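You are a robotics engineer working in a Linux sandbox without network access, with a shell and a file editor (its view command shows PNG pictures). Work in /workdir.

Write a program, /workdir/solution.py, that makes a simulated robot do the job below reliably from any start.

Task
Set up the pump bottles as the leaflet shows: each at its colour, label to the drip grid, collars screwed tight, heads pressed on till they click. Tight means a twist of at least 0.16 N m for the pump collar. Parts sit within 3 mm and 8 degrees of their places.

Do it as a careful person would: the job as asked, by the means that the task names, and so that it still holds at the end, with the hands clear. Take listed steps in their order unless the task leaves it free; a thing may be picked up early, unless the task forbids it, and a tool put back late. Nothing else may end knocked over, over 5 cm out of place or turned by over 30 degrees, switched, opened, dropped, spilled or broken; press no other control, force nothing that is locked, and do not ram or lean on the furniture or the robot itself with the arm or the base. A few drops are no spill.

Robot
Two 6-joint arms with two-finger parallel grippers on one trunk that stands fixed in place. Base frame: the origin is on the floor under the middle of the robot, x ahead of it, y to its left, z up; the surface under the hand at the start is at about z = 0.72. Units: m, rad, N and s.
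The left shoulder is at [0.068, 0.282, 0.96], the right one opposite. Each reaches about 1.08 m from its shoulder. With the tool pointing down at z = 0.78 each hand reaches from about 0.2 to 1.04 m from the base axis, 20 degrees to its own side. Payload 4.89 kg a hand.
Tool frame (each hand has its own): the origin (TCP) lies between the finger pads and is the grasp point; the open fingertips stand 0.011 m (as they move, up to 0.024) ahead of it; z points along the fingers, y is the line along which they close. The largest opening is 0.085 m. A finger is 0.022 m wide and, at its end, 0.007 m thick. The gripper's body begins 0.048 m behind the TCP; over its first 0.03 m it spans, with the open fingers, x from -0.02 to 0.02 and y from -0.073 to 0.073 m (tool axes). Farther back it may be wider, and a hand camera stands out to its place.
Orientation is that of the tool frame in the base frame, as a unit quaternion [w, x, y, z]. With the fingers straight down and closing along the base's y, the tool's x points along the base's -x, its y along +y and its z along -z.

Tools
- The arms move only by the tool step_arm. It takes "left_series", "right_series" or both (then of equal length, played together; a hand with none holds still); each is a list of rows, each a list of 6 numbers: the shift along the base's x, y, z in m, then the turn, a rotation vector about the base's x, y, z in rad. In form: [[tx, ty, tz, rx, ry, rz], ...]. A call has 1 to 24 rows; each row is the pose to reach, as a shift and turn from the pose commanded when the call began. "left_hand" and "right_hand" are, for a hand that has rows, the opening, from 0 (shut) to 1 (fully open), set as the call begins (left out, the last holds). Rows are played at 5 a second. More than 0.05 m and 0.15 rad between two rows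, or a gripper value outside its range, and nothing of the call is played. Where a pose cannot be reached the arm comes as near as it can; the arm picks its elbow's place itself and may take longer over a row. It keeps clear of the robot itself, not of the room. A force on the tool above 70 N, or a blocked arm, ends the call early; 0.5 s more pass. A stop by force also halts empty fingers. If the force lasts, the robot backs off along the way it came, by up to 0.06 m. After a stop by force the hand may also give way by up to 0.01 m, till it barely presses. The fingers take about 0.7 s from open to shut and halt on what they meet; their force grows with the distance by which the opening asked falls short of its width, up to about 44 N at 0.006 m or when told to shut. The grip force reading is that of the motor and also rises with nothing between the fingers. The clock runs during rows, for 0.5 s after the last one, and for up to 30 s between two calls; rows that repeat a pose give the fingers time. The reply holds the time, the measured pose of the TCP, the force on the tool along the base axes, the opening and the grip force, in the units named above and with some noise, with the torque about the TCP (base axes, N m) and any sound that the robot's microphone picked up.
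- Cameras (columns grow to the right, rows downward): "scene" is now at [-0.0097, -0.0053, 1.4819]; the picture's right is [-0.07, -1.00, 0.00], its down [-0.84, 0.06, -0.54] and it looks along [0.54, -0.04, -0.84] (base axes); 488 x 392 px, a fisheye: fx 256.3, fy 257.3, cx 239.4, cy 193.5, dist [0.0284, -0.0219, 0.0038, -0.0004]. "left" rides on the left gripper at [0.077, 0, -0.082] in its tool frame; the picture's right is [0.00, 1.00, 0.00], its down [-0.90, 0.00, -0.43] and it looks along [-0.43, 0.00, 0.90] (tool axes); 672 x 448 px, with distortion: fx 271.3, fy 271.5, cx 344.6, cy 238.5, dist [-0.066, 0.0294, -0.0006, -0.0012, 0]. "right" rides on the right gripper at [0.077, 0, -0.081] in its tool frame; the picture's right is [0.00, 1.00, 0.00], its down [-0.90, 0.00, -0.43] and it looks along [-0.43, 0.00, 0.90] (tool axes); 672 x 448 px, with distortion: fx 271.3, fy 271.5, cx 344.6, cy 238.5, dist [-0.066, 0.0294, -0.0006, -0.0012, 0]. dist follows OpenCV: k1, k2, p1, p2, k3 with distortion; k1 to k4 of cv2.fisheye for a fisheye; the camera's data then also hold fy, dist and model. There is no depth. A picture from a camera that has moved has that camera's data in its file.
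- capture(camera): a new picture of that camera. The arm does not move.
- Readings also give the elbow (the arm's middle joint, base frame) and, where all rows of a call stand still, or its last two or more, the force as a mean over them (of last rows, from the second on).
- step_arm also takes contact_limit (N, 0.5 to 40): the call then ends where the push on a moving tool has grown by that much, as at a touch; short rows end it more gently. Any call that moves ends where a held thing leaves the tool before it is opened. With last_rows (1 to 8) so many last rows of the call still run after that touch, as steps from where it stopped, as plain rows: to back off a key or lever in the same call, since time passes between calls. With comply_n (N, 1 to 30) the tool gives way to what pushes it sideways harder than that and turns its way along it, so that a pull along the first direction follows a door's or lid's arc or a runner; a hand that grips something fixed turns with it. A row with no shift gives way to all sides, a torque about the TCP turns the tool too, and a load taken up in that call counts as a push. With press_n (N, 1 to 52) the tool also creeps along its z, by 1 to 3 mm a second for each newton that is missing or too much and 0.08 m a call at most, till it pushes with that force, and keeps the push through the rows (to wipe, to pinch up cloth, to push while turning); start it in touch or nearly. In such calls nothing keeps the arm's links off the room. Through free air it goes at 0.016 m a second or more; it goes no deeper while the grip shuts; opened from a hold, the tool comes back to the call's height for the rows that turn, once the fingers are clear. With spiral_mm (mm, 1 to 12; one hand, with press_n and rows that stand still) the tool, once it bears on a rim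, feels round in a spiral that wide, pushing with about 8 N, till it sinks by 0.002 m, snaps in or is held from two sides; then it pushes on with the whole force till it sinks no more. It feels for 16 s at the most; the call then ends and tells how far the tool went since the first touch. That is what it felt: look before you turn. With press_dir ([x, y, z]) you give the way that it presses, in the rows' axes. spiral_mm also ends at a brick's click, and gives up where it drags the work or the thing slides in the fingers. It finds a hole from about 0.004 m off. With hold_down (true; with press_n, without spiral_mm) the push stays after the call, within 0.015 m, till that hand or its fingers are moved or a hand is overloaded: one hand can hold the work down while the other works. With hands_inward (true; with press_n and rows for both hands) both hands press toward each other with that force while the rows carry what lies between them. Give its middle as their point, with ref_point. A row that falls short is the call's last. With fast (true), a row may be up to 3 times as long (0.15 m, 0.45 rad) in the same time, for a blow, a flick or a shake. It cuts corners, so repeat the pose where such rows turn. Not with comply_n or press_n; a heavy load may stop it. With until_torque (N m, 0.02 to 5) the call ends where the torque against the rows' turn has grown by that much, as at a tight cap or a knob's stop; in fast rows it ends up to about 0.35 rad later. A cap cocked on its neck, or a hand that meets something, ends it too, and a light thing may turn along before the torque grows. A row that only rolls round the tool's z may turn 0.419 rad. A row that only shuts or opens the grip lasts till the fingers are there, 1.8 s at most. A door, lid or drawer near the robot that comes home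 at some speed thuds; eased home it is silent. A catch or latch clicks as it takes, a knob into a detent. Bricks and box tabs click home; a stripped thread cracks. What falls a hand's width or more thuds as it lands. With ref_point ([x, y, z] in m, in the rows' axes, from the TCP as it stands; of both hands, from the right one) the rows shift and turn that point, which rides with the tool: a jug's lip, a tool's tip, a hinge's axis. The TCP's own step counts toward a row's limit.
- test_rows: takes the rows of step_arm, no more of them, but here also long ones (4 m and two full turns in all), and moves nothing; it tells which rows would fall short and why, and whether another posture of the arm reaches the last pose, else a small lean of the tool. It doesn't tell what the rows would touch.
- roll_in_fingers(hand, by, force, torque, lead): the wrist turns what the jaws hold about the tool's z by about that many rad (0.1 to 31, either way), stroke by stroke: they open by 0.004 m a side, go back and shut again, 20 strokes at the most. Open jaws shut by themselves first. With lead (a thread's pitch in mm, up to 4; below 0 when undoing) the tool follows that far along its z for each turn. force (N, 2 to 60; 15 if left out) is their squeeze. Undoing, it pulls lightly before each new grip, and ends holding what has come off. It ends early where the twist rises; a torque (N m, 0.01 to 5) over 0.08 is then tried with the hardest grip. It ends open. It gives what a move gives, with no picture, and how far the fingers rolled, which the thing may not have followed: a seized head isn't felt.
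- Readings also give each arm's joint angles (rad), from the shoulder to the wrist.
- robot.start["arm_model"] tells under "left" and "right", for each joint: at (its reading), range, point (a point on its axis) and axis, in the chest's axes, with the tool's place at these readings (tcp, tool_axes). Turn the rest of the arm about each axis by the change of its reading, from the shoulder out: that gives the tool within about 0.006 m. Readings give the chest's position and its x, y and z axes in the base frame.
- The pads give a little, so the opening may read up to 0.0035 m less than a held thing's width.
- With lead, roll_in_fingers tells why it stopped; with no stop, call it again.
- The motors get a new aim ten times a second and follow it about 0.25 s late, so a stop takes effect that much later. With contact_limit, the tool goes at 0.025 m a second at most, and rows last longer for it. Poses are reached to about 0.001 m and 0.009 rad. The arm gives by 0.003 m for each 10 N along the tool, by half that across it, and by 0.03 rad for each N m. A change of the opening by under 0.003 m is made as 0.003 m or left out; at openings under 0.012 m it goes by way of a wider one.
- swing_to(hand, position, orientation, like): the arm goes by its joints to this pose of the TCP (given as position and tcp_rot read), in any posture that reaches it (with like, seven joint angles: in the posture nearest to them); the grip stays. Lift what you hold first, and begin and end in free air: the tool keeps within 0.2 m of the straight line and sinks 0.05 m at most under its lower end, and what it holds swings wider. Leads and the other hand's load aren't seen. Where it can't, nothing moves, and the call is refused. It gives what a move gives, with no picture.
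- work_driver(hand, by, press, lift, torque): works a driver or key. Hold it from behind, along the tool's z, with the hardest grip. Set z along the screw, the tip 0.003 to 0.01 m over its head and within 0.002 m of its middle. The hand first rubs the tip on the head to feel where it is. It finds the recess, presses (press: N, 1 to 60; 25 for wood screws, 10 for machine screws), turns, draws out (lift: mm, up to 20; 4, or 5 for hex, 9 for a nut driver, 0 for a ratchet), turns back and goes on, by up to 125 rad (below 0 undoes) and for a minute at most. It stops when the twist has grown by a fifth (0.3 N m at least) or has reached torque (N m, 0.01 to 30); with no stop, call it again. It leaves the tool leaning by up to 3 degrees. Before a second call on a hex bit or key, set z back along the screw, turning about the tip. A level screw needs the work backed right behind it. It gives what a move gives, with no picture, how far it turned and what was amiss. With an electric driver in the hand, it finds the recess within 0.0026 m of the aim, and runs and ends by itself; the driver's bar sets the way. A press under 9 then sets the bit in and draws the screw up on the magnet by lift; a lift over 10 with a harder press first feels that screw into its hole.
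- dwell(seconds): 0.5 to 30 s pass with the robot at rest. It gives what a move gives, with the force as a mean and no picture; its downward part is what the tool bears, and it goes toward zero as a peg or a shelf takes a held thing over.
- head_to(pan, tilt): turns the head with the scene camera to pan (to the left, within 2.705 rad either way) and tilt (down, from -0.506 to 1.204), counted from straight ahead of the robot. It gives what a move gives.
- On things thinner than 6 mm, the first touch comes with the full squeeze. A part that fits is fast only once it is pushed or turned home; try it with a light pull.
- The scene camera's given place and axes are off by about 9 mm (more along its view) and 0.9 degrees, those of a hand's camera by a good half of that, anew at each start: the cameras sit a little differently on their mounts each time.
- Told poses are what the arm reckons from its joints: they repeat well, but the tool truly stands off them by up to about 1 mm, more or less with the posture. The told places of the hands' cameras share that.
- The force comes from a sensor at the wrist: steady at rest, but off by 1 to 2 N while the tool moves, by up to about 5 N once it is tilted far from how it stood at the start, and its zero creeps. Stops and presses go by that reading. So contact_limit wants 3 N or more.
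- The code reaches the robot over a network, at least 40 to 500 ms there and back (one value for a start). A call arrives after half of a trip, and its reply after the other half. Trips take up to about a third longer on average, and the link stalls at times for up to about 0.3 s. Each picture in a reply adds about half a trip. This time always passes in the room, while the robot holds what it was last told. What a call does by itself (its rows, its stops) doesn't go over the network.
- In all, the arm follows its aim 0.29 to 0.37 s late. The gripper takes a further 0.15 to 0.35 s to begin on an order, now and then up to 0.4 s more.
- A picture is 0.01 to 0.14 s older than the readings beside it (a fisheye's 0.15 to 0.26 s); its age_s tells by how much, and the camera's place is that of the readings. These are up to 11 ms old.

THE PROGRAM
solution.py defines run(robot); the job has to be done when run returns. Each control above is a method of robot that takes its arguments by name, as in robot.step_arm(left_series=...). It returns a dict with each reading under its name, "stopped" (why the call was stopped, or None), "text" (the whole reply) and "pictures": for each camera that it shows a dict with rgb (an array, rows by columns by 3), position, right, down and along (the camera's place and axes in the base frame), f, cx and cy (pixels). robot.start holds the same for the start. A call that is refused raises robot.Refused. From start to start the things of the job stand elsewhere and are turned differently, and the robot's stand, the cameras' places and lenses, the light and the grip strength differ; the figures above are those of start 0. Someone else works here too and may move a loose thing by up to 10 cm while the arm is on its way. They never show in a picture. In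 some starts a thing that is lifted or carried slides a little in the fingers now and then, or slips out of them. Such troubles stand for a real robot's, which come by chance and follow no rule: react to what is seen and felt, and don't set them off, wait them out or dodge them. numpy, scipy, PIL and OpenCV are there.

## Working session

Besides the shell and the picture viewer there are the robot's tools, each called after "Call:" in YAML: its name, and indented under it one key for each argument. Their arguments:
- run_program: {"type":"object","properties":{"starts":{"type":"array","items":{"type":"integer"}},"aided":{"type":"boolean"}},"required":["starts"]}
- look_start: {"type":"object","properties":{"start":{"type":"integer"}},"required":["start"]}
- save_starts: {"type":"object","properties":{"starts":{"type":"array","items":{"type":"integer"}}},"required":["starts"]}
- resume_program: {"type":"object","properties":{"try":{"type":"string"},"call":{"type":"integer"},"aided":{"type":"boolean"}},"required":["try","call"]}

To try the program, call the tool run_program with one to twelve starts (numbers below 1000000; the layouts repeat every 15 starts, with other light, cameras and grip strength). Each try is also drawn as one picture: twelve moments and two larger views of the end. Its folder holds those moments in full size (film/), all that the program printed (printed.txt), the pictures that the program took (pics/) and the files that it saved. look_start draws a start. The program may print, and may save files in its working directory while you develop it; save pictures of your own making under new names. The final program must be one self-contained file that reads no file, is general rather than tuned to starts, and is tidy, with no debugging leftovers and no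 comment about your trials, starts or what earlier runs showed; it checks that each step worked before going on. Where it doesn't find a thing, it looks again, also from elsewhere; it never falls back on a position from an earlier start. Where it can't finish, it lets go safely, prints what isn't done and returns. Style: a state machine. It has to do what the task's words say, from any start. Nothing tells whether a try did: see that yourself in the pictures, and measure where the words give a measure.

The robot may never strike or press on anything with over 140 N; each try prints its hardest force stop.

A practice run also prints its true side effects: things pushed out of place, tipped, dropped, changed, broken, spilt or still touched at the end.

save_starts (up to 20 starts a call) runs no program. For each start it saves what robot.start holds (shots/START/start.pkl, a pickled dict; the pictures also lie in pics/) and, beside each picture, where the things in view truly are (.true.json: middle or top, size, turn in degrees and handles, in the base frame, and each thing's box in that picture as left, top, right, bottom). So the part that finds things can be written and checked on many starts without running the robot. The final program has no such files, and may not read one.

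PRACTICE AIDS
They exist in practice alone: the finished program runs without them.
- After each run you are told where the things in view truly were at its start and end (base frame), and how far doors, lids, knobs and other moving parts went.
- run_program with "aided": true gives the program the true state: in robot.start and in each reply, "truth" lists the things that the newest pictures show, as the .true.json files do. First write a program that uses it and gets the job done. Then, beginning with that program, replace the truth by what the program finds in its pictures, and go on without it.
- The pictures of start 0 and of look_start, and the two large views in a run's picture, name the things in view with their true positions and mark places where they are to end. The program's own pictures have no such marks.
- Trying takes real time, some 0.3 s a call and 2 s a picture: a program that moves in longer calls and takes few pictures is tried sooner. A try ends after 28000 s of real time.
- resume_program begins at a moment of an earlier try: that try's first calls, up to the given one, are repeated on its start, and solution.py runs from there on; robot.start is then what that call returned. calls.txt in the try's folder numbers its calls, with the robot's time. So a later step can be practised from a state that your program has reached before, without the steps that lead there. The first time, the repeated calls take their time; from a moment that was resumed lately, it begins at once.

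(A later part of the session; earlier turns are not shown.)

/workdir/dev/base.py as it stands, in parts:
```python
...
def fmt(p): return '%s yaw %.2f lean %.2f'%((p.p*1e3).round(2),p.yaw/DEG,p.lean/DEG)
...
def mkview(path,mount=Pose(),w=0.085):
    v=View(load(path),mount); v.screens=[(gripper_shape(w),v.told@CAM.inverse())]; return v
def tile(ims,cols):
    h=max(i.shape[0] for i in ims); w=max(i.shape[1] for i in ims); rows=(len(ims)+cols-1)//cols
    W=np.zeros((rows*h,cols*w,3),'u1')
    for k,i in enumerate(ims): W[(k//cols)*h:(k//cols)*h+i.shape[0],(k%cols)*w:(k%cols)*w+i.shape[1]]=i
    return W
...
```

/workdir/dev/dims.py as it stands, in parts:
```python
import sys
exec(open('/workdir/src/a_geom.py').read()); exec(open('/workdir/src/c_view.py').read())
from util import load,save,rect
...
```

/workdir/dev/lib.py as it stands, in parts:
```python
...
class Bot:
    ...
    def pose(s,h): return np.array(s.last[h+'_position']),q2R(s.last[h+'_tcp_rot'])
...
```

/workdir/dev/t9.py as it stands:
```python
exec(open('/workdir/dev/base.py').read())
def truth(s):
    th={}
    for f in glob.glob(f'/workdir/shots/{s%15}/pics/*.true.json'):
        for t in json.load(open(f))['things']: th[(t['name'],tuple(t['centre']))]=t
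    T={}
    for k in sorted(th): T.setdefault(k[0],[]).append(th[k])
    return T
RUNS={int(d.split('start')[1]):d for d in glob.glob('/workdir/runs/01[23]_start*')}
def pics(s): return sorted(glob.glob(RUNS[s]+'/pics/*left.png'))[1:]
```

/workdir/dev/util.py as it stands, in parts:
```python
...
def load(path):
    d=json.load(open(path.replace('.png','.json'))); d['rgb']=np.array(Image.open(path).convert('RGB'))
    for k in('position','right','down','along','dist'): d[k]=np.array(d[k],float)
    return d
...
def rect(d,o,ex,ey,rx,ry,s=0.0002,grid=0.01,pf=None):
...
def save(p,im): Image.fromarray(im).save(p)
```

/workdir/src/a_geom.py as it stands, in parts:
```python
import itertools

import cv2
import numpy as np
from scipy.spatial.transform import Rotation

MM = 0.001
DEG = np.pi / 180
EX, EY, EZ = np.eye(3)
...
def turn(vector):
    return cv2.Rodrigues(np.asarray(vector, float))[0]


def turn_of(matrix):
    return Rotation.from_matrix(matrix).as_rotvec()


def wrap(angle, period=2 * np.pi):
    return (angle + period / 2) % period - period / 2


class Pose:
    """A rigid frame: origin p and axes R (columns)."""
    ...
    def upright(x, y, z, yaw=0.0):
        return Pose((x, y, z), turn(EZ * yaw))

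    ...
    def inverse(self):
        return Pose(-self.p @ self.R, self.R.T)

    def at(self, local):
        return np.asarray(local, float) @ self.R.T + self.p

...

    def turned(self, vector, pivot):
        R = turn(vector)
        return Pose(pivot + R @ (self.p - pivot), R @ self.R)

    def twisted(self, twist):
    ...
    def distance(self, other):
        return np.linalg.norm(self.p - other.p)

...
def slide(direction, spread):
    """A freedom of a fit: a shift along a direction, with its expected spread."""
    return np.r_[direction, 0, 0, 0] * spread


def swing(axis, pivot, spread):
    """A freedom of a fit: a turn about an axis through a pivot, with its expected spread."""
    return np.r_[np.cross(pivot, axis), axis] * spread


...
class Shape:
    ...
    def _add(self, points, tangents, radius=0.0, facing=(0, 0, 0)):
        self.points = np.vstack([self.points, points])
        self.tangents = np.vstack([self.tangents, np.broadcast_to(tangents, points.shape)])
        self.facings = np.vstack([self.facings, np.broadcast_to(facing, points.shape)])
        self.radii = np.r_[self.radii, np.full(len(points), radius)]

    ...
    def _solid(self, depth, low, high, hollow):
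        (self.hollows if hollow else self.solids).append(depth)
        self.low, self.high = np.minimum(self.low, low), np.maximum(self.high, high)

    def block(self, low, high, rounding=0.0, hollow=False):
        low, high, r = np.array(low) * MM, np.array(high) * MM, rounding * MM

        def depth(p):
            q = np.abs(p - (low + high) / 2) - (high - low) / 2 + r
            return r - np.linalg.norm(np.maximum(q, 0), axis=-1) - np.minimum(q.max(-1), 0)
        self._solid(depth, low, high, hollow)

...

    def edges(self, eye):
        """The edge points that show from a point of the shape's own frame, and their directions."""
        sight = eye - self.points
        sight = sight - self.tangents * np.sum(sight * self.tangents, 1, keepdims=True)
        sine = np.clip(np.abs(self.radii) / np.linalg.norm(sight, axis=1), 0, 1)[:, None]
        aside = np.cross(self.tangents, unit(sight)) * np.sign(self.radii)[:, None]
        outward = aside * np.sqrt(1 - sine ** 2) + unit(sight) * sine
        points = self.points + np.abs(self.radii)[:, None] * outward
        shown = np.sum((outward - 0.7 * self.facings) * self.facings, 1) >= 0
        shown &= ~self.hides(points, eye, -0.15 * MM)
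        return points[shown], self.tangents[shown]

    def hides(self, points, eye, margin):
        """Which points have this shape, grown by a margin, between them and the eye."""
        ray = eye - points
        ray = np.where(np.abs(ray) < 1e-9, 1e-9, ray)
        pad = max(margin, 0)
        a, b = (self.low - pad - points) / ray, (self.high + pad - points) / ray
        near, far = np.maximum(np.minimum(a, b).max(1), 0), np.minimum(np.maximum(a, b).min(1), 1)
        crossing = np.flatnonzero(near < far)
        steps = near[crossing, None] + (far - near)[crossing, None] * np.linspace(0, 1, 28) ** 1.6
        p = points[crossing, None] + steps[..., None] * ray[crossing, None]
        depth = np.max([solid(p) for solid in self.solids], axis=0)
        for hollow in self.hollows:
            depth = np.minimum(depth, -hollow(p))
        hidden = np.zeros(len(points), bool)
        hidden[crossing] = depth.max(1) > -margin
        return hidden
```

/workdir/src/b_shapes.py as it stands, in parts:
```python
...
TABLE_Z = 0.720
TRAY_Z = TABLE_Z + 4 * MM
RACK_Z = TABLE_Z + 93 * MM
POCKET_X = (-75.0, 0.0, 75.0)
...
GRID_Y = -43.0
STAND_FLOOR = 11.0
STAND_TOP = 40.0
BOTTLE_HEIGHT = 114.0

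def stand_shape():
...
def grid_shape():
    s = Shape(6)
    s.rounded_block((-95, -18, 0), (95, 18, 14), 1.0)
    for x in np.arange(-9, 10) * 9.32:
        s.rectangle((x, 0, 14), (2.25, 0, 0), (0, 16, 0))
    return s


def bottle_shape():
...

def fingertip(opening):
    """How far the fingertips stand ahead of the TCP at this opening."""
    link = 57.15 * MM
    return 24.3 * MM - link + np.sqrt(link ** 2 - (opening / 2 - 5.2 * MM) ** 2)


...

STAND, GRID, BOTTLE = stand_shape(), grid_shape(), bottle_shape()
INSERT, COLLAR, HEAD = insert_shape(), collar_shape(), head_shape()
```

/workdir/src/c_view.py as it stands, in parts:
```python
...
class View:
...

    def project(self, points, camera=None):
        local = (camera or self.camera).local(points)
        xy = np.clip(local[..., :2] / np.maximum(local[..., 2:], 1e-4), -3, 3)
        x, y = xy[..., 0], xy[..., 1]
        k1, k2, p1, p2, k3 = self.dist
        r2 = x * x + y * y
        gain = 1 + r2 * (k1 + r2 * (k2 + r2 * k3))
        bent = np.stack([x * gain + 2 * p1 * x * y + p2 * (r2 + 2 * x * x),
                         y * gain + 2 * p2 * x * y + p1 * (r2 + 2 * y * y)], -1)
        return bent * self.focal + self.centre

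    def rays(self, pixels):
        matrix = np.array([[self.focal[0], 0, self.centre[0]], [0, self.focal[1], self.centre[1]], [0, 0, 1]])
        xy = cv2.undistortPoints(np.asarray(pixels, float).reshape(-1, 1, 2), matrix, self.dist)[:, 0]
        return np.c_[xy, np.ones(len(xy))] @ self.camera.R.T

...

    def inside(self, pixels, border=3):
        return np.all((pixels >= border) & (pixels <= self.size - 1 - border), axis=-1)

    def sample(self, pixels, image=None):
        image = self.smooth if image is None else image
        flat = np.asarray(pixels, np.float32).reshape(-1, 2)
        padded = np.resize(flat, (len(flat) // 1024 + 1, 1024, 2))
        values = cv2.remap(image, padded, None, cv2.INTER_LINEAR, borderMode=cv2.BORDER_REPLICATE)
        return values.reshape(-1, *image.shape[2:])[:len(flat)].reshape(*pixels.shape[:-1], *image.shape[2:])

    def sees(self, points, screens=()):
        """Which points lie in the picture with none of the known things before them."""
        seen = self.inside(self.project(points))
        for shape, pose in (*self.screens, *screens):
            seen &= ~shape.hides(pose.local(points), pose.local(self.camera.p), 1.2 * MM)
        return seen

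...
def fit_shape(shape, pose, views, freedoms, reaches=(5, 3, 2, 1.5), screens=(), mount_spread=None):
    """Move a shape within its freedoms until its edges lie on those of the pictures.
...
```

View /workdir/dev/m1.png

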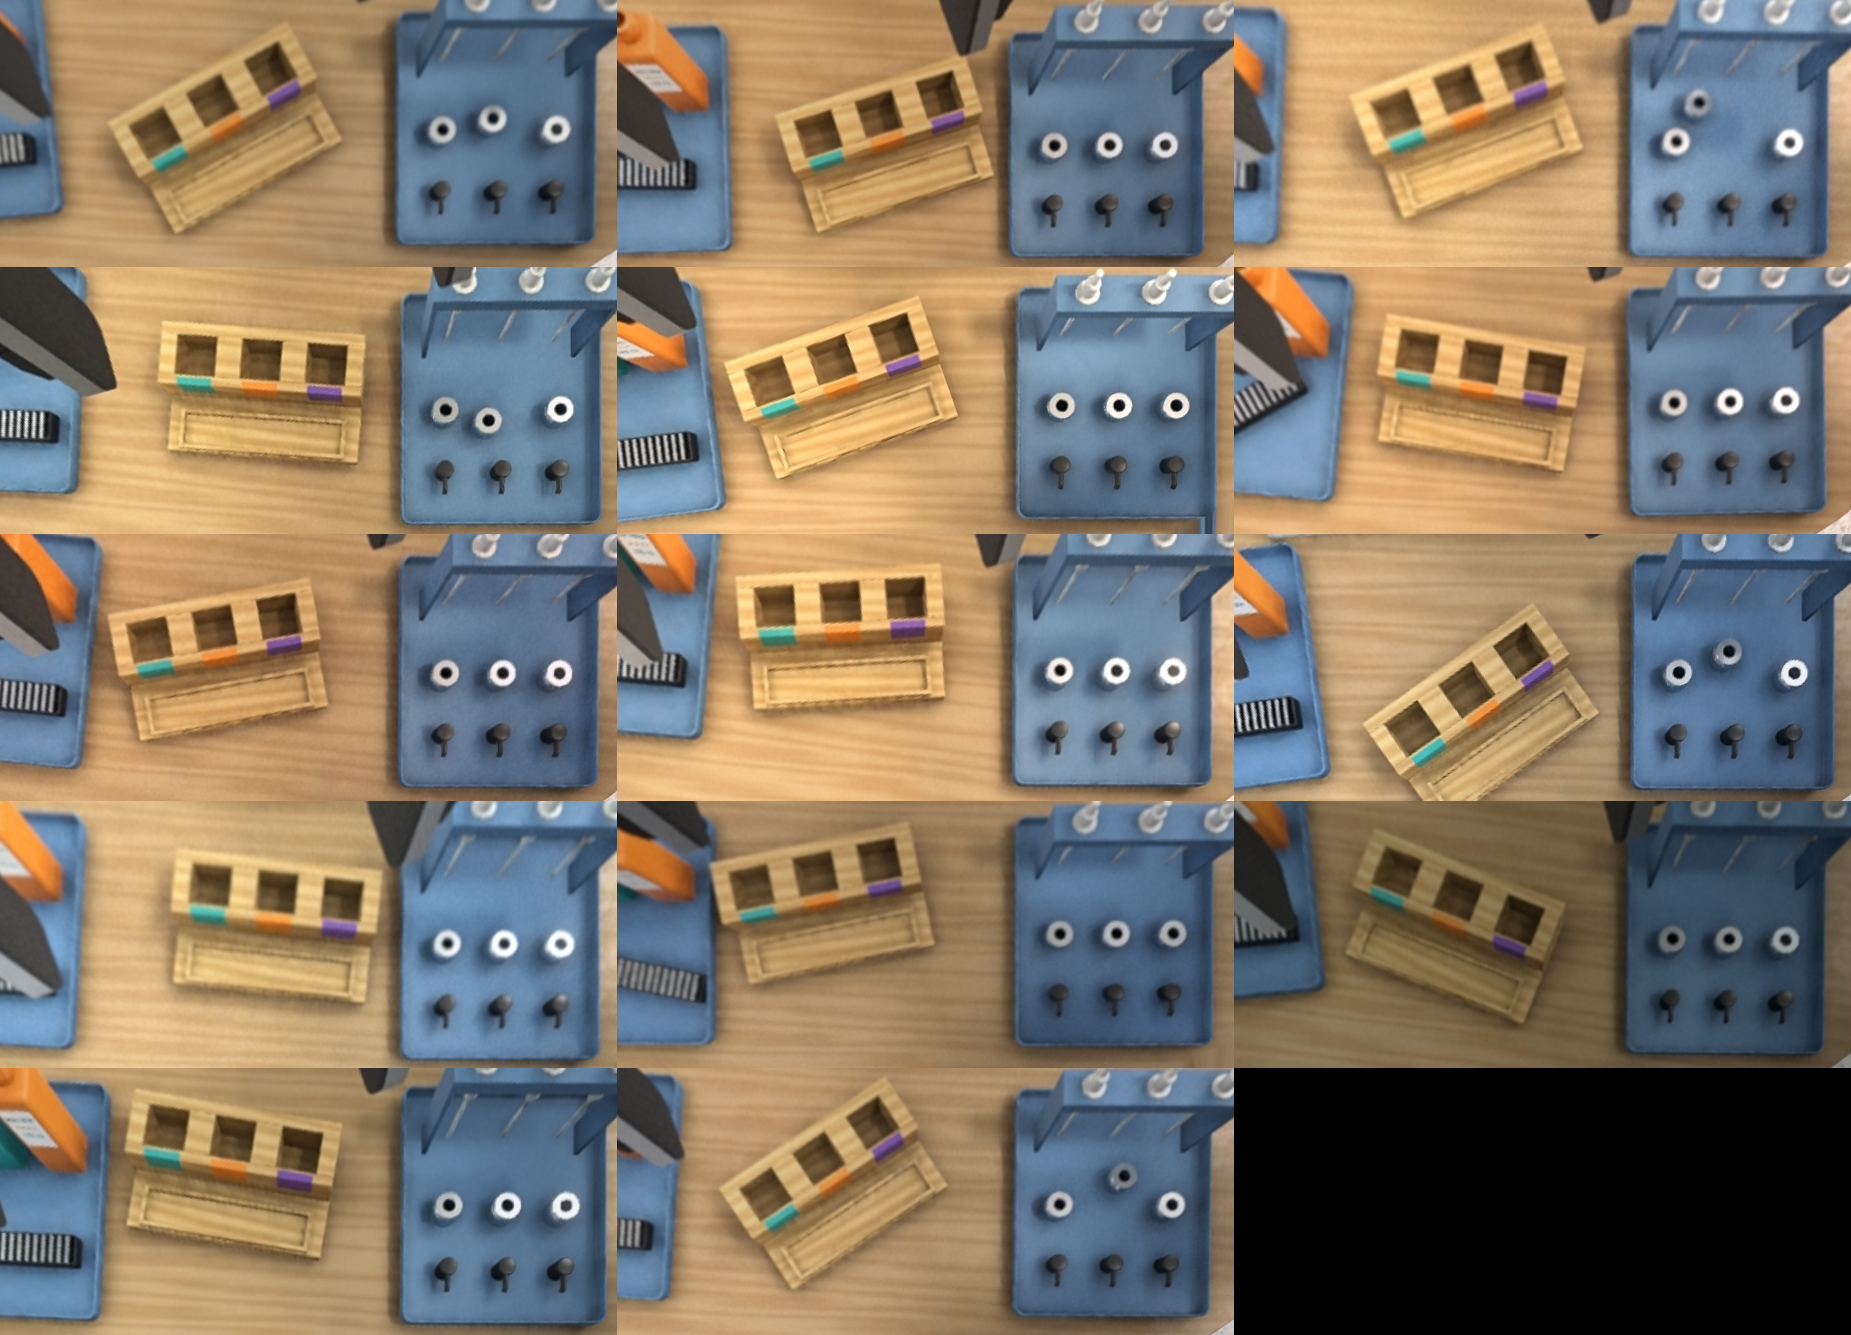

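```bash
cd /workdir && cat > dev/t11.py <<'E'
exec(open('/workdir/dev/t9.py').read())
def tp(t,z): return Pose.upright(*t['centre'][:2],z,t['yaw']*DEG)
MO={}; C={}
for s in sorted(RUNS):
    T=truth(s); S=tp(T['bamboo bottle stand'][0],TABLE_Z); V=[mkview(p) for p in pics(s)[6:10]]
    f=fit_shape(STAND,S,V,[slide(EX,1*MM),slide(EY,1*MM),slide(EZ,.3*MM),swing(EZ,S.p,.5*DEG)],(10,8,6,4,3,2,1.5,1.5),mount_spread=np.r_[[5*MM]*3,[1*DEG]*3])
    print(s,fmt(S.inverse()@f.pose),'%.2f'%f.support,(f.mount.p*1e3).round(1),(turn_of(f.mount.R)/DEG).round(2)); MO[s]=(f.mount.p,f.mount.R,f.pose.p,f.pose.R); S=f.pose
    pts={'tab_teal':S.at(np.array([-75,2,40])*MM),'tab_orange':S.at(np.array([0,2,40])*MM),'tab_purple':S.at(np.array([75,2,40])*MM),'bamboo':S.at(np.array([37,30,40])*MM),'pocket':S.at(np.array([0,32,30])*MM),'wood':S.at(np.array([0,-100,0])*MM),'wood2':S.at(np.array([0,90,0])*MM)}
    for c in('teal','orange','purple'):
        if c+' bottle' in T: pts[c]=tp(T[c+' bottle'][0],TRAY_Z).at(np.array([-15,-15,98])*MM); pts['label']=tp(T[c+' bottle'][0],TRAY_Z).at(np.array([0,-22.6,80])*MM)
    P=tp(T['pump head'][1],TRAY_Z); pts['head']=P.at((0,.0095,.016)); pts['tray']=P.at((0.034,0,0))
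    P=tp(T['pump collar'][0],TRAY_Z); pts['hole']=P.at((0,0,.017)); pts['collar']=P.at((.011,0,.017))
    P=tp(T['pump insert'][1],RACK_Z); pts['insert']=P.at((0,0,.008)); pts['rack']=P.at((.03,0,0))
    for p in pics(s):
        v=mkview(p,f.mount)
        for k,x in pts.items():
            if v.sees(x[None])[0]: C.setdefault(k,[]).append(v.sample(v.project(x[None]))[0])
pickle.dump(MO,open('dev/mounts.pkl','wb'))
for k,c in C.items():
    c=np.array(c)+8; L=np.log(c); q=lambda x:np.percentile(x,[2,10,50,90,98]).round(2)
    print('%-11s'%k,len(c),'u',q(L[:,0]-L[:,1]),'v',q(L[:,2]-L[:,1]),'max',np.percentile(c.max(1)-8,[2,50,98]).round())
ims=[]
for s in (2,3):
    T=truth(s); P=tp(T['pump insert'][1],RACK_Z); m=Pose(*MO[s][:2])
    for i in(10,3):
        v=mkview(pics(s)[i],m); ims.append(rect(None or {'rgb':v.rgb.astype('u1')},P.p,P.R[:,0],P.R[:,1],(-.125,.125),(-.06,.04),0.0003,pf=v.project)) if (rect:=__import__('util').rect) else 0
save('dev/m1.png',tile(ims,2))
E
python3 dev/t11.py
```

```text
0 [0.16 0.07 0.22] yaw -0.32 lean 0.00 0.86 [-1.6  0.1 -1.2] [0.62 0.15 0.48]
1 [ 0.05 -0.18 -0.06] yaw -0.55 lean 0.00 0.87 [-2.9  6.1 -6.6] [-0.2  -0.26  0.31]
2 [-1.44 -0.13 -0.28] yaw -0.41 lean 0.00 0.84 [0.1 1.6 6.8] [ 0.1  -0.46 -0.45]
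3 [ 1.26 -0.36 -0.46] yaw -0.25 lean 0.00 0.90 [-5.1  1.1  3.6] [-0.37  0.48  0.17]
4 [ 0.22 -0.95 -0.13] yaw -0.27 lean 0.00 0.90 [-0.5  0.5  4. ] [ 0.08 -0.09  0.36]
5 [ 0.25 -0.18 -0.19] yaw -0.08 lean 0.00 0.86 [ 1.5  2.  -6. ] [ 0.25 -0.17  0.59]
6 [ 0.41 -0.25  0.09] yaw 0.13 lean 0.00 0.89 [0.9 2.1 1.2] [ 0.25  0.21 -0.57]
7 [-0.51  0.66 -0.15] yaw -0.11 lean 0.00 0.91 [ 2.1 -3.7  1.3] [-0.14 -0.23 -0.16]
8 [ 0.2  -0.28 -0.07] yaw -0.50 lean 0.00 0.88 [-3.2 -0.4 10.4] [-0.1  -0.04  0.04]
9 [ 0.37 -0.62 -0.03] yaw 0.20 lean 0.00 0.86 [5.5 5.5 8.5] [ 0.05 -0.48 -0.3 ]
10 [-0.28  0.07  0.07] yaw -0.02 lean 0.00 0.85 [ 0.6 -2.6 -4.3] [ 0.17  0.33 -0.08]
11 [ 0.02 -0.09 -0.06] yaw 0.13 lean 0.00 0.85 [-5.9 -2.1 -0.2] [ 0.05 -0.1  -0.55]
12 [ 0.63  0.42 -0.89] yaw -0.84 lean 0.00 0.89 [-1.9 -2.5 14.8] [-0.26 -0.05  0.19]
14 [-0.02  1.19  0.08] yaw 0.01 lean 0.00 0.86 [-0.9 -0.4 -8.5] [-0.    0.57 -0.18]
tab_teal    124 u [-0.94 -0.91 -0.82 -0.66 -0.61] v [-0.11 -0.09 -0.06 -0.02 -0.01] max [108. 177. 215.]
tab_orange  127 u [0.37 0.39 0.45 0.5  0.56] v [-0.91 -0.85 -0.71 -0.64 -0.59] max [142. 236. 255.]
tab_purple  129 u [0.17 0.23 0.29 0.34 0.35] v [0.36 0.44 0.52 0.59 0.61] max [102. 166. 194.]
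bamboo      131 u [0.16 0.17 0.2  0.24 0.26] v [-0.48 -0.47 -0.42 -0.38 -0.35] max [124. 209. 251.]
pocket      136 u [0.2  0.22 0.26 0.31 0.32] v [-0.54 -0.51 -0.45 -0.39 -0.35] max [ 52.  98. 140.]
wood        113 u [0.15 0.16 0.2  0.25 0.26] v [-0.39 -0.37 -0.34 -0.29 -0.26] max [114. 196. 237.]
wood2       149 u [0.15 0.16 0.22 0.28 0.35] v [-0.56 -0.53 -0.39 -0.32 -0.3 ] max [ 77. 167. 242.]
teal        57 u [-0.95 -0.89 -0.7  -0.37 -0.3 ] v [-0.09 -0.07 -0.03  0.    0.02] max [107. 164. 201.]
label       62 u [-0.04 -0.03  0.01  0.06  0.12] v [-0.06 -0.04 -0.    0.05  0.08] max [134. 191. 237.]
purple      61 u [0.08 0.13 0.26 0.32 0.34] v [0.12 0.25 0.48 0.58 0.61] max [108. 166. 195.]
head        55 u [-0.05 -0.04 -0.    0.05  0.07] v [-0.06 -0.04  0.    0.04  0.06] max [ 31.  57. 126.]
tray        53 u [-0.32 -0.31 -0.24 -0.13 -0.07] v [0.05 0.14 0.2  0.25 0.28] max [ 49. 137. 169.]
hole        61 u [-0.27 -0.24 -0.12 -0.01  0.06] v [-0.    0.02  0.13  0.21  0.27] max [ 5. 14. 93.]
collar      59 u [-0.04 -0.03 -0.    0.04  0.06] v [-0.05 -0.04 -0.    0.02  0.04] max [ 85. 176. 255.]
insert      64 u [-0.05 -0.04 -0.    0.04  0.06] v [-0.06 -0.04 -0.01  0.01  0.03] max [ 86. 178. 239.]
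rack        62 u [-0.33 -0.32 -0.25 -0.16 -0.13] v [0.11 0.14 0.19 0.23 0.25] max [ 99. 171. 211.]
orange      64 u [0.24 0.33 0.47 0.52 0.55] v [-0.81 -0.79 -0.64 -0.35 -0.16] max [127. 230. 255.]
```

View /workdir/dev/m1.png

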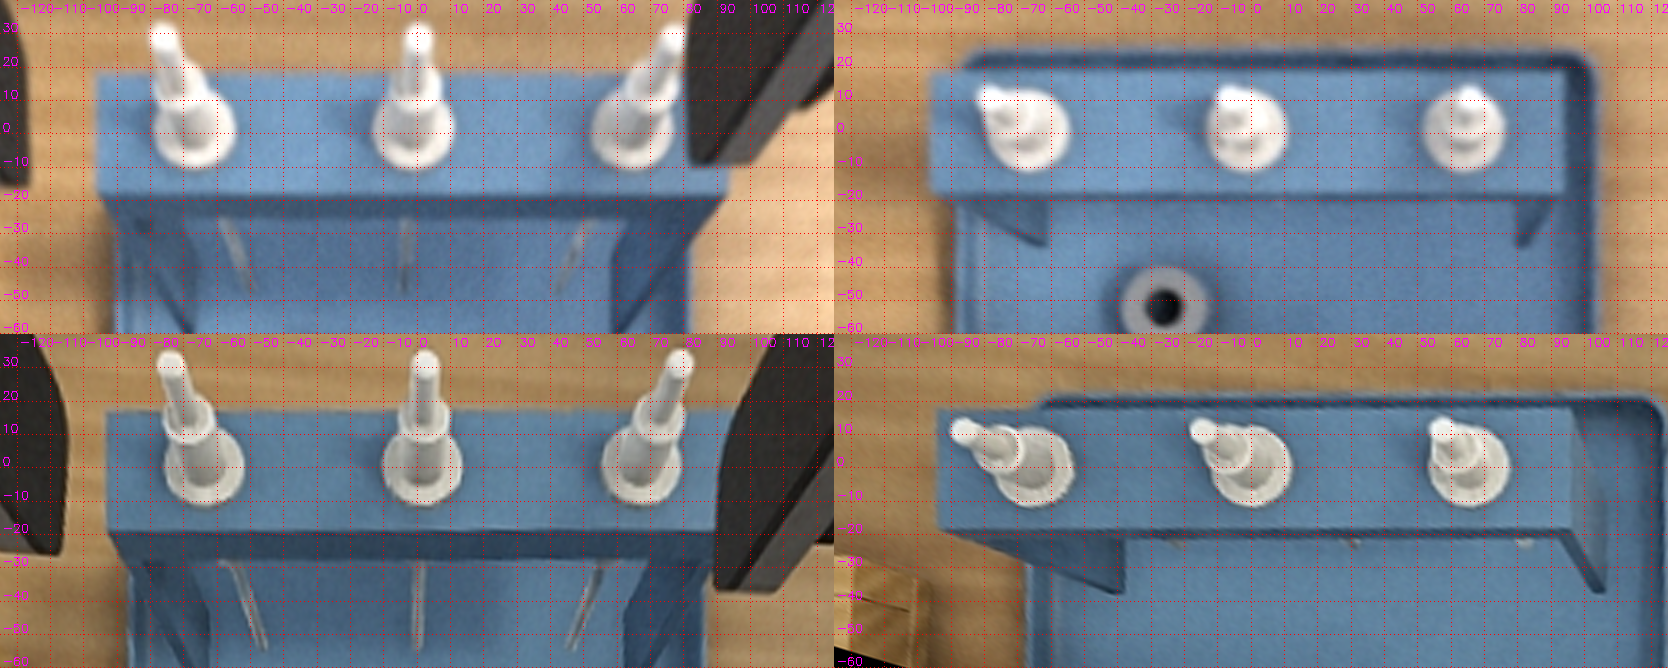

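```bash
cd /workdir && python3 - <<'E'
s=open('src/a_geom.py').read()
s=s.replace('''import itertools

import cv2
import numpy as np
from scipy''','''import enum
import itertools
from dataclasses import dataclass
from functools import cached_property

import cv2
import numpy as np
from scipy.optimize import least_squares
from scipy''')
s=s.replace('''def wrap(angle''','''def ramp(value, low, high):
    return np.clip((value - low) / (high - low), 0, 1)


def wrap(angle''')
s=s.replace('''    def edges(self, eye):''','''    def carrying(self, other, height):
        """This shape with another one on its axis, both taken as solid."""
        s, lift = Shape(), EZ * height
        s._add(self.points, self.tangents, self.radii, self.facings)
        s._add(other.points + lift, other.tangents, other.radii, other.facings)
        for solid in self.solids:
            s._solid(solid, self.low, self.high, False)
        for solid in other.solids:
            s._solid(lambda p, solid=solid: solid(p - lift), other.low + lift, other.high + lift, False)
        return s

    def depth(self, points):
        """How deep points lie inside the shape; below zero, how far outside."""
        depth = np.max([solid(points) for solid in self.solids], axis=0)
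        for hollow in self.hollows:
            depth = np.minimum(depth, -hollow(points))
        return depth

    @cached_property
    def skin(self):
        """Points spread over the shape's surface."""
        axes = [np.linspace(a, b, int((b - a) / (4 * MM)) + 2) for a, b in zip(self.low, self.high)]
        points = np.stack(np.meshgrid(*axes), -1).reshape(-1, 3)
        return points[np.abs(self.depth(points) - 1 * MM) < 2 * MM]

    def edges(self, eye):''')
s=s.replace('''        p = points[crossing, None] + steps[..., None] * ray[crossing, None]
        depth = np.max([solid(p) for solid in self.solids], axis=0)
        for hollow in self.hollows:
            depth = np.minimum(depth, -hollow(p))
''','''        depth = self.depth(points[crossing, None] + steps[..., None] * ray[crossing, None])
''')
s=s.replace('''    def turned(self, vector, pivot):
        R = turn(vector)
        return Pose(pivot + R @ (self.p - pivot), R @ self.R)
''','''    def spun(self, angle):
        """Turned about the vertical through its own origin."""
        return Pose(self.p, turn(EZ * angle) @ self.R)
''')
open('src/a_geom.py','w').write(s)

s=open('src/b_shapes.py').read()
s=s.replace('STAND_FLOOR = 11.0','STAND_FLOOR = 12.0')
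s=s.replace('''def fingertip(opening)''','''def rack_shape():
    """The bridge in which the inserts hang; its origin is on its top."""
    s = Shape()
    s.block((-95, -18, -12), (95, 18, -1.5))
    for side in (-91, 91):
        s.block((side - 4, -18, -89), (side + 4, 18, -1.5))
    return s


def fingertip(opening)''')
s=s.replace('''STAND, GRID, BOTTLE = stand_shape(), grid_shape(), bottle_shape()''','''STAND, RACK, GRID, BOTTLE = stand_shape(), rack_shape(), grid_shape(), bottle_shape()''')
open('src/b_shapes.py','w').write(s)

s=open('src/c_view.py').read()
s=s.replace('''    def project(self, points''','''    @cached_property
    def features(self):
        """Maps of how teal, purple, orange, colourless and dark the picture is."""
        level = np.log(self.smooth + 8)
        red, blue = level[..., 0] - level[..., 1], level[..., 2] - level[..., 1]
        maps = {"teal": ramp(-red - np.maximum(blue, 0), 0.18, 0.5),
                "purple": ramp(np.minimum(2 * red, blue), 0.12, 0.32),
                "orange": ramp(np.minimum(1.5 * red, -blue), 0.42, 0.58),
                "grey": 1 - ramp(np.hypot(red, blue), 0.1, 0.25),
                "dark": -level.mean(-1)}
        maps["vivid"] = np.max([maps[colour] for colour in COLOURS], axis=0)
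        return maps

    def feature(self, name, points):
        return self.sample(self.project(points), self.features[name])

    def project(self, points''')
a=s.index('    def rays(self'); b=s.index('    def inside(self')
s=s[:a]+s[b:]
open('src/c_view.py','w').write(s)
E
sed -i 's/^BOTTLE_HEIGHT = 114.0/BOTTLE_HEIGHT = 114.0\nCOLOURS = ("teal", "orange", "purple")/' src/b_shapes.py
cat > src/d_search.py <<'E'


# ----------------------------------------------------------------------------------------------
# Finding things by their colours
# ----------------------------------------------------------------------------------------------

def ring(radius, z, count=8):
    angle = np.arange(count) * 2 * np.pi / count
    return [(radius * np.cos(a), radius * np.sin(a), z) for a in angle]


def lattice(xs, ys, z):
    return [(x, y, z) for x in xs for y in ys]


class Clue:
    """A feature that is stronger, by about the full amount, at some points of a thing than at others (mm)."""

    def __init__(self, feature, inside, outside, full):
        self.feature = feature
        self.points = np.array(inside + outside) * MM
        self.weights = np.r_[np.ones(len(inside)) / len(inside), -np.ones(len(outside)) / max(len(outside), 1)] / full

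    def rate(self, view, origins, yaws):
        c, s = np.cos(yaws)[:, None], np.sin(yaws)[:, None]
        x, y, z = self.points.T
        points = origins[:, None] + np.stack([c * x - s * y, s * x + c * y, 0 * c + z], -1)
        return view.feature(self.feature, points) @ self.weights


@dataclass(eq=False)
class Kind:
    """How a thing looks. Its first clue doesn't depend on how it is turned."""
    name: str
    shape: Shape
    clues: list
    yaws: range         # degrees: the turns that look different
    floor: float        # the height at which it stands
    support: float      # the share of its edges that must be found


def bottle_clues(colour):
    return [Clue(colour, ring(17, 98), ring(42, 98), 0.7),
            Clue(colour, ring(12, 12, 4) + ring(12, 30, 4), [], 0.8),
            Clue(colour, lattice((-19, 0, 19), (-19, 19), 98) + lattice((-19, 19), (0,), 98),
                 lattice((-28, 28), (-12, 12), 98) + lattice((-12, 12), (-28, 28), 98), 0.6)]


TABS = [lattice((x - 14, x, x + 14), (1, 3), STAND_TOP) for x in POCKET_X]
STAND_KIND = Kind("stand", STAND, [
    Clue("vivid", ring(2, STAND_TOP, 3), ring(27, STAND_TOP, 6), 0.7),
    *[Clue("vivid", tab, lattice((x - 27, x + 27), (2,), STAND_TOP) + lattice((x,), (-22,), STAND_TOP), 0.8)
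      for tab, x in zip(TABS, POCKET_X)]], range(0, 360, 3), TABLE_Z, 0.65)
GRID_KIND = Kind("drip grid", GRID, [
    Clue("grey", ring(10, 14, 4), ring(45, 14), 0.7),
    Clue("grey", lattice(range(-80, 81, 40), (-13, 13), 14), lattice(range(-80, 81, 40), (-27, 27), 10), 0.9),
    *[Clue("grey", lattice((side * 86, side * 90, side * 93), (-8, 8), 14),
           lattice((side * 98, side * 101, side * 105), (-8, 8), 10), 0.8) for side in (-1, 1)]],
    range(0, 180, 3), TRAY_Z, 0.55)
BOTTLE_KINDS = {colour: Kind(f"{colour} bottle", BOTTLE, bottle_clues(colour), range(0, 90, 6), TRAY_Z, 0.55)
                for colour in COLOURS}
INSERT_KIND = Kind("insert", INSERT, [
    Clue("grey", ring(9, 2), ring(16, 0), 0.8),
    Clue("grey", lattice((0,), (0,), 15) + lattice((0,), (0,), 28), [], 0.9),
    Clue("dark", ring(16, 0), ring(3, 3, 3) + ring(1, 28, 3), 0.3)], range(1), RACK_Z, 0.5)
COLLAR_KIND = Kind("collar", COLLAR, [
    Clue("dark", ring(3.5, 17, 4), ring(11.3, 17), 1.4),
    Clue("grey", ring(11.3, 17), ring(23, 10), 0.6)], range(1), TRAY_Z, 0.6)
HEAD_KIND = Kind("head", HEAD, [
    Clue("dark", ring(7, 13, 6), ring(20, 9), 0.7),
    Clue("dark", ring(18, 13, 12), ring(7, 13, 6) + ring(26, 13, 6), -0.3),
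    Clue("grey", ring(6, 14, 6), ring(20, 9), 0.7),
    Clue("dark", lattice((0,), (-17, -21, -25), 13), lattice((-8, 8), (-17, -21, -25), 13), 0.6)],
    range(0, 360, 6), TRAY_Z, 0.45)


def places_around(centre, radius, z, step=2 * MM):
    x, y = (a.ravel() for a in np.meshgrid(*[np.arange(-radius, radius, step)] * 2))
    return (np.c_[x, y, 0 * x] + (centre[0], centre[1], z))[np.hypot(x, y) < radius]


def spot(kind, view, origins, most=5):
    """The poses, among these origins, at which a picture's colours best suit a thing."""
    middle = EZ * kind.clues[0].points[0, 2]
    origins = origins[view.inside(view.project(origins + middle), 8)]
    yaws, score = np.zeros(len(origins)), np.ones(len(origins))
    for number, clue in enumerate(kind.clues):
        if number == 1:
            best = np.argsort(-score)[:3000]
            best = np.repeat(best[view.sees(origins[best] + middle)], len(kind.yaws))
            origins, score, yaws = origins[best], score[best], np.resize(kind.yaws, len(best)) * DEG
        rating = clue.rate(view, origins, yaws)
        keep = rating > 0.3
        origins, yaws, score = origins[keep], yaws[keep], (score * np.minimum(rating, 1.5))[keep]
    poses = []
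    while len(score) and len(poses) < most:
        best = score.argmax()
        poses.append(Pose.upright(*origins[best], yaws[best]))
        keep = (np.linalg.norm(origins - origins[best], axis=1) > 15 * MM) | (np.abs(wrap(yaws - yaws[best])) > 1.6) & (kind is STAND_KIND)
        origins, yaws, score = origins[keep], yaws[keep], score[keep]
    return poses


def standing(pose, spread=4 * MM, height=0.4 * MM):
    """The freedoms of a thing that stands upright."""
    return [slide(EX, spread), slide(EY, spread), slide(EZ, height), swing(EZ, pose.p, 3 * DEG)]
E
cat > dev/t12.py <<'E'
exec(open('/workdir/dev/t9.py').read())
MO=pickle.load(open('dev/mounts.pkl','rb'))
K={'bamboo bottle stand':STAND_KIND,'drip grid':GRID_KIND,'pump insert':INSERT_KIND,'pump collar':COLLAR_KIND,'pump head':HEAD_KIND,**{c+' bottle':k for c,k in BOTTLE_KINDS.items()}}
import re
def fulltruth(s):
    T=truth(s); return T
for s in map(int,sys.argv[1:]):
    T=truth(s); V=[mkview(p,Pose(*MO[s][:2])) for p in pics(s)[:6]]
    for name,k in K.items():
        t0=time.time(); tr=[Pose.upright(*t['centre'][:2],k.floor,t['yaw']*DEG) for t in T.get(name,[])]
        if k is HEAD_KIND: tr=[Pose(p.at((0,.0095,0)),p.R) for p in tr]
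        O=places_around((0.7,0.1),0.6,k.floor); c=[(i,p) for i,v in enumerate(V) for p in spot(k,v,O)]; t1=time.time()
        good={}; bad=[]
        for i,p in c:
            f=fit_shape(k.shape,p,V,standing(p),(3,2,1.5))
            d=[f.pose.distance(q) for q in tr]
            if d and min(d)<0.004: good.setdefault(int(np.argmin(d)),[]).append('%.2f'%f.support+('/%.0f'%(wrap(f.pose.yaw-tr[np.argmin(d)].yaw,np.pi/2 if 'e bottle' in name or 'l bottle' in name else np.pi if k is GRID_KIND else 2*np.pi)/DEG) if len(k.yaws)>1 else ''))
            else: bad.append((round(float(f.support),2),f.count,int(1e3*min(d+[9]))))
        print(s,'%-13s'%k.name,'%.1f %.1f'%(t1-t0,time.time()-t1),len(good),'/',len(tr),[max(g) +'x%d'%len(g) for g in good.values()],'bad',len(bad),sorted(bad)[::-1][:2])
E
python3 dev/t12.py 0 2 11
```

```text
0 stand         2.2 6.4 1 / 1 ['0.83/-0x6'] bad 24 [(0.33, 2463, 12), (0.3, 2448, 15)]
0 drip grid     3.1 1.9 1 / 1 ['0.85/-0x4'] bad 26 [(0.74, 1224, 27), (0.74, 1177, 28)]
0 insert        1.3 1.2 3 / 3 ['0.74x4', '0.73x2', '0.69x2'] bad 22 [(0.3, 344, 507), (0.29, 342, 179)]
0 collar        1.1 0.6 3 / 3 ['0.89x3', '0.89x3', '0.84x3'] bad 18 [(0.42, 384, 676), (0.38, 350, 498)]
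0 head          3.4 0.7 3 / 3 ['0.80/1x2', '0.80/0x2', '0.81/-1x2'] bad 22 [(0.58, 343, 511), (0.57, 432, 675)]
0 teal bottle   1.2 1.0 0 / 1 [] bad 15 [(0.34, 462, 18), (0.33, 501, 13)]
0 orange bottle 1.1 0.6 1 / 1 ['0.75/2x2'] bad 8 [(0.29, 400, 6), (0.28, 423, 14)]
0 purple bottle 1.2 1.1 1 / 1 ['0.50/10x3'] bad 12 [(0.33, 622, 6), (0.29, 629, 5)]
2 stand         2.2 5.5 1 / 1 ['0.83/-0x7'] bad 19 [(0.34, 2647, 16), (0.32, 2674, 15)]
2 drip grid     2.9 2.0 1 / 1 ['0.88/0x4'] bad 26 [(0.76, 1176, 27), (0.75, 1246, 28)]
2 insert        1.3 1.2 3 / 3 ['0.73x2', '0.64x2', '0.65x2'] bad 24 [(0.34, 521, 219), (0.33, 517, 232)]
2 collar        1.0 0.6 3 / 3 ['0.84x3', '0.75x3', '0.78x3'] bad 18 [(0.4, 384, 545), (0.4, 384, 518)]
2 head          3.3 0.6 3 / 3 ['0.83/-2x2', '0.85/-2x1', '0.79/-1x1'] bad 24 [(0.56, 202, 7), (0.54, 365, 517)]
2 teal bottle   1.0 1.1 1 / 1 ['0.48/8x1'] bad 14 [(0.41, 489, 4), (0.33, 503, 16)]
2 orange bottle 1.2 1.0 1 / 1 ['0.79/0x1'] bad 14 [(0.4, 446, 5), (0.32, 480, 15)]
2 purple bottle 1.2 1.1 1 / 1 ['0.45/12x2'] bad 13 [(0.34, 587, 5), (0.31, 631, 13)]
11 stand         2.2 5.2 1 / 1 ['0.59/0x5'] bad 20 [(0.4, 2702, 8), (0.34, 2747, 17)]
11 drip grid     2.9 2.0 1 / 1 ['0.86/1x2'] bad 28 [(0.83, 998, 5), (0.83, 997, 5)]
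11 insert        1.2 1.2 3 / 3 ['0.61x3', '0.68x4', '0.56x3'] bad 20 [(0.36, 549, 198), (0.3, 564, 191)]
11 collar        1.0 0.7 3 / 3 ['0.82x4', '0.74x4', '0.87x3'] bad 18 [(0.39, 208, 461), (0.3, 370, 398)]
11 head          3.6 0.7 3 / 3 ['0.75/-0x2', '0.72/1x2', '0.67/3x3'] bad 22 [(0.57, 407, 640), (0.57, 407, 640)]
11 teal bottle   1.0 0.8 0 / 1 [] bad 12 [(0.34, 428, 7), (0.34, 405, 6)]
11 orange bottle 1.1 1.0 1 / 1 ['0.63/-4x3'] bad 12 [(0.35, 494, 6), (0.26, 510, 10)]
11 purple bottle 1.2 1.0 1 / 1 ['0.61/3x4'] bad 11 [(0.29, 588, 25), (0.27, 589, 17)]
```

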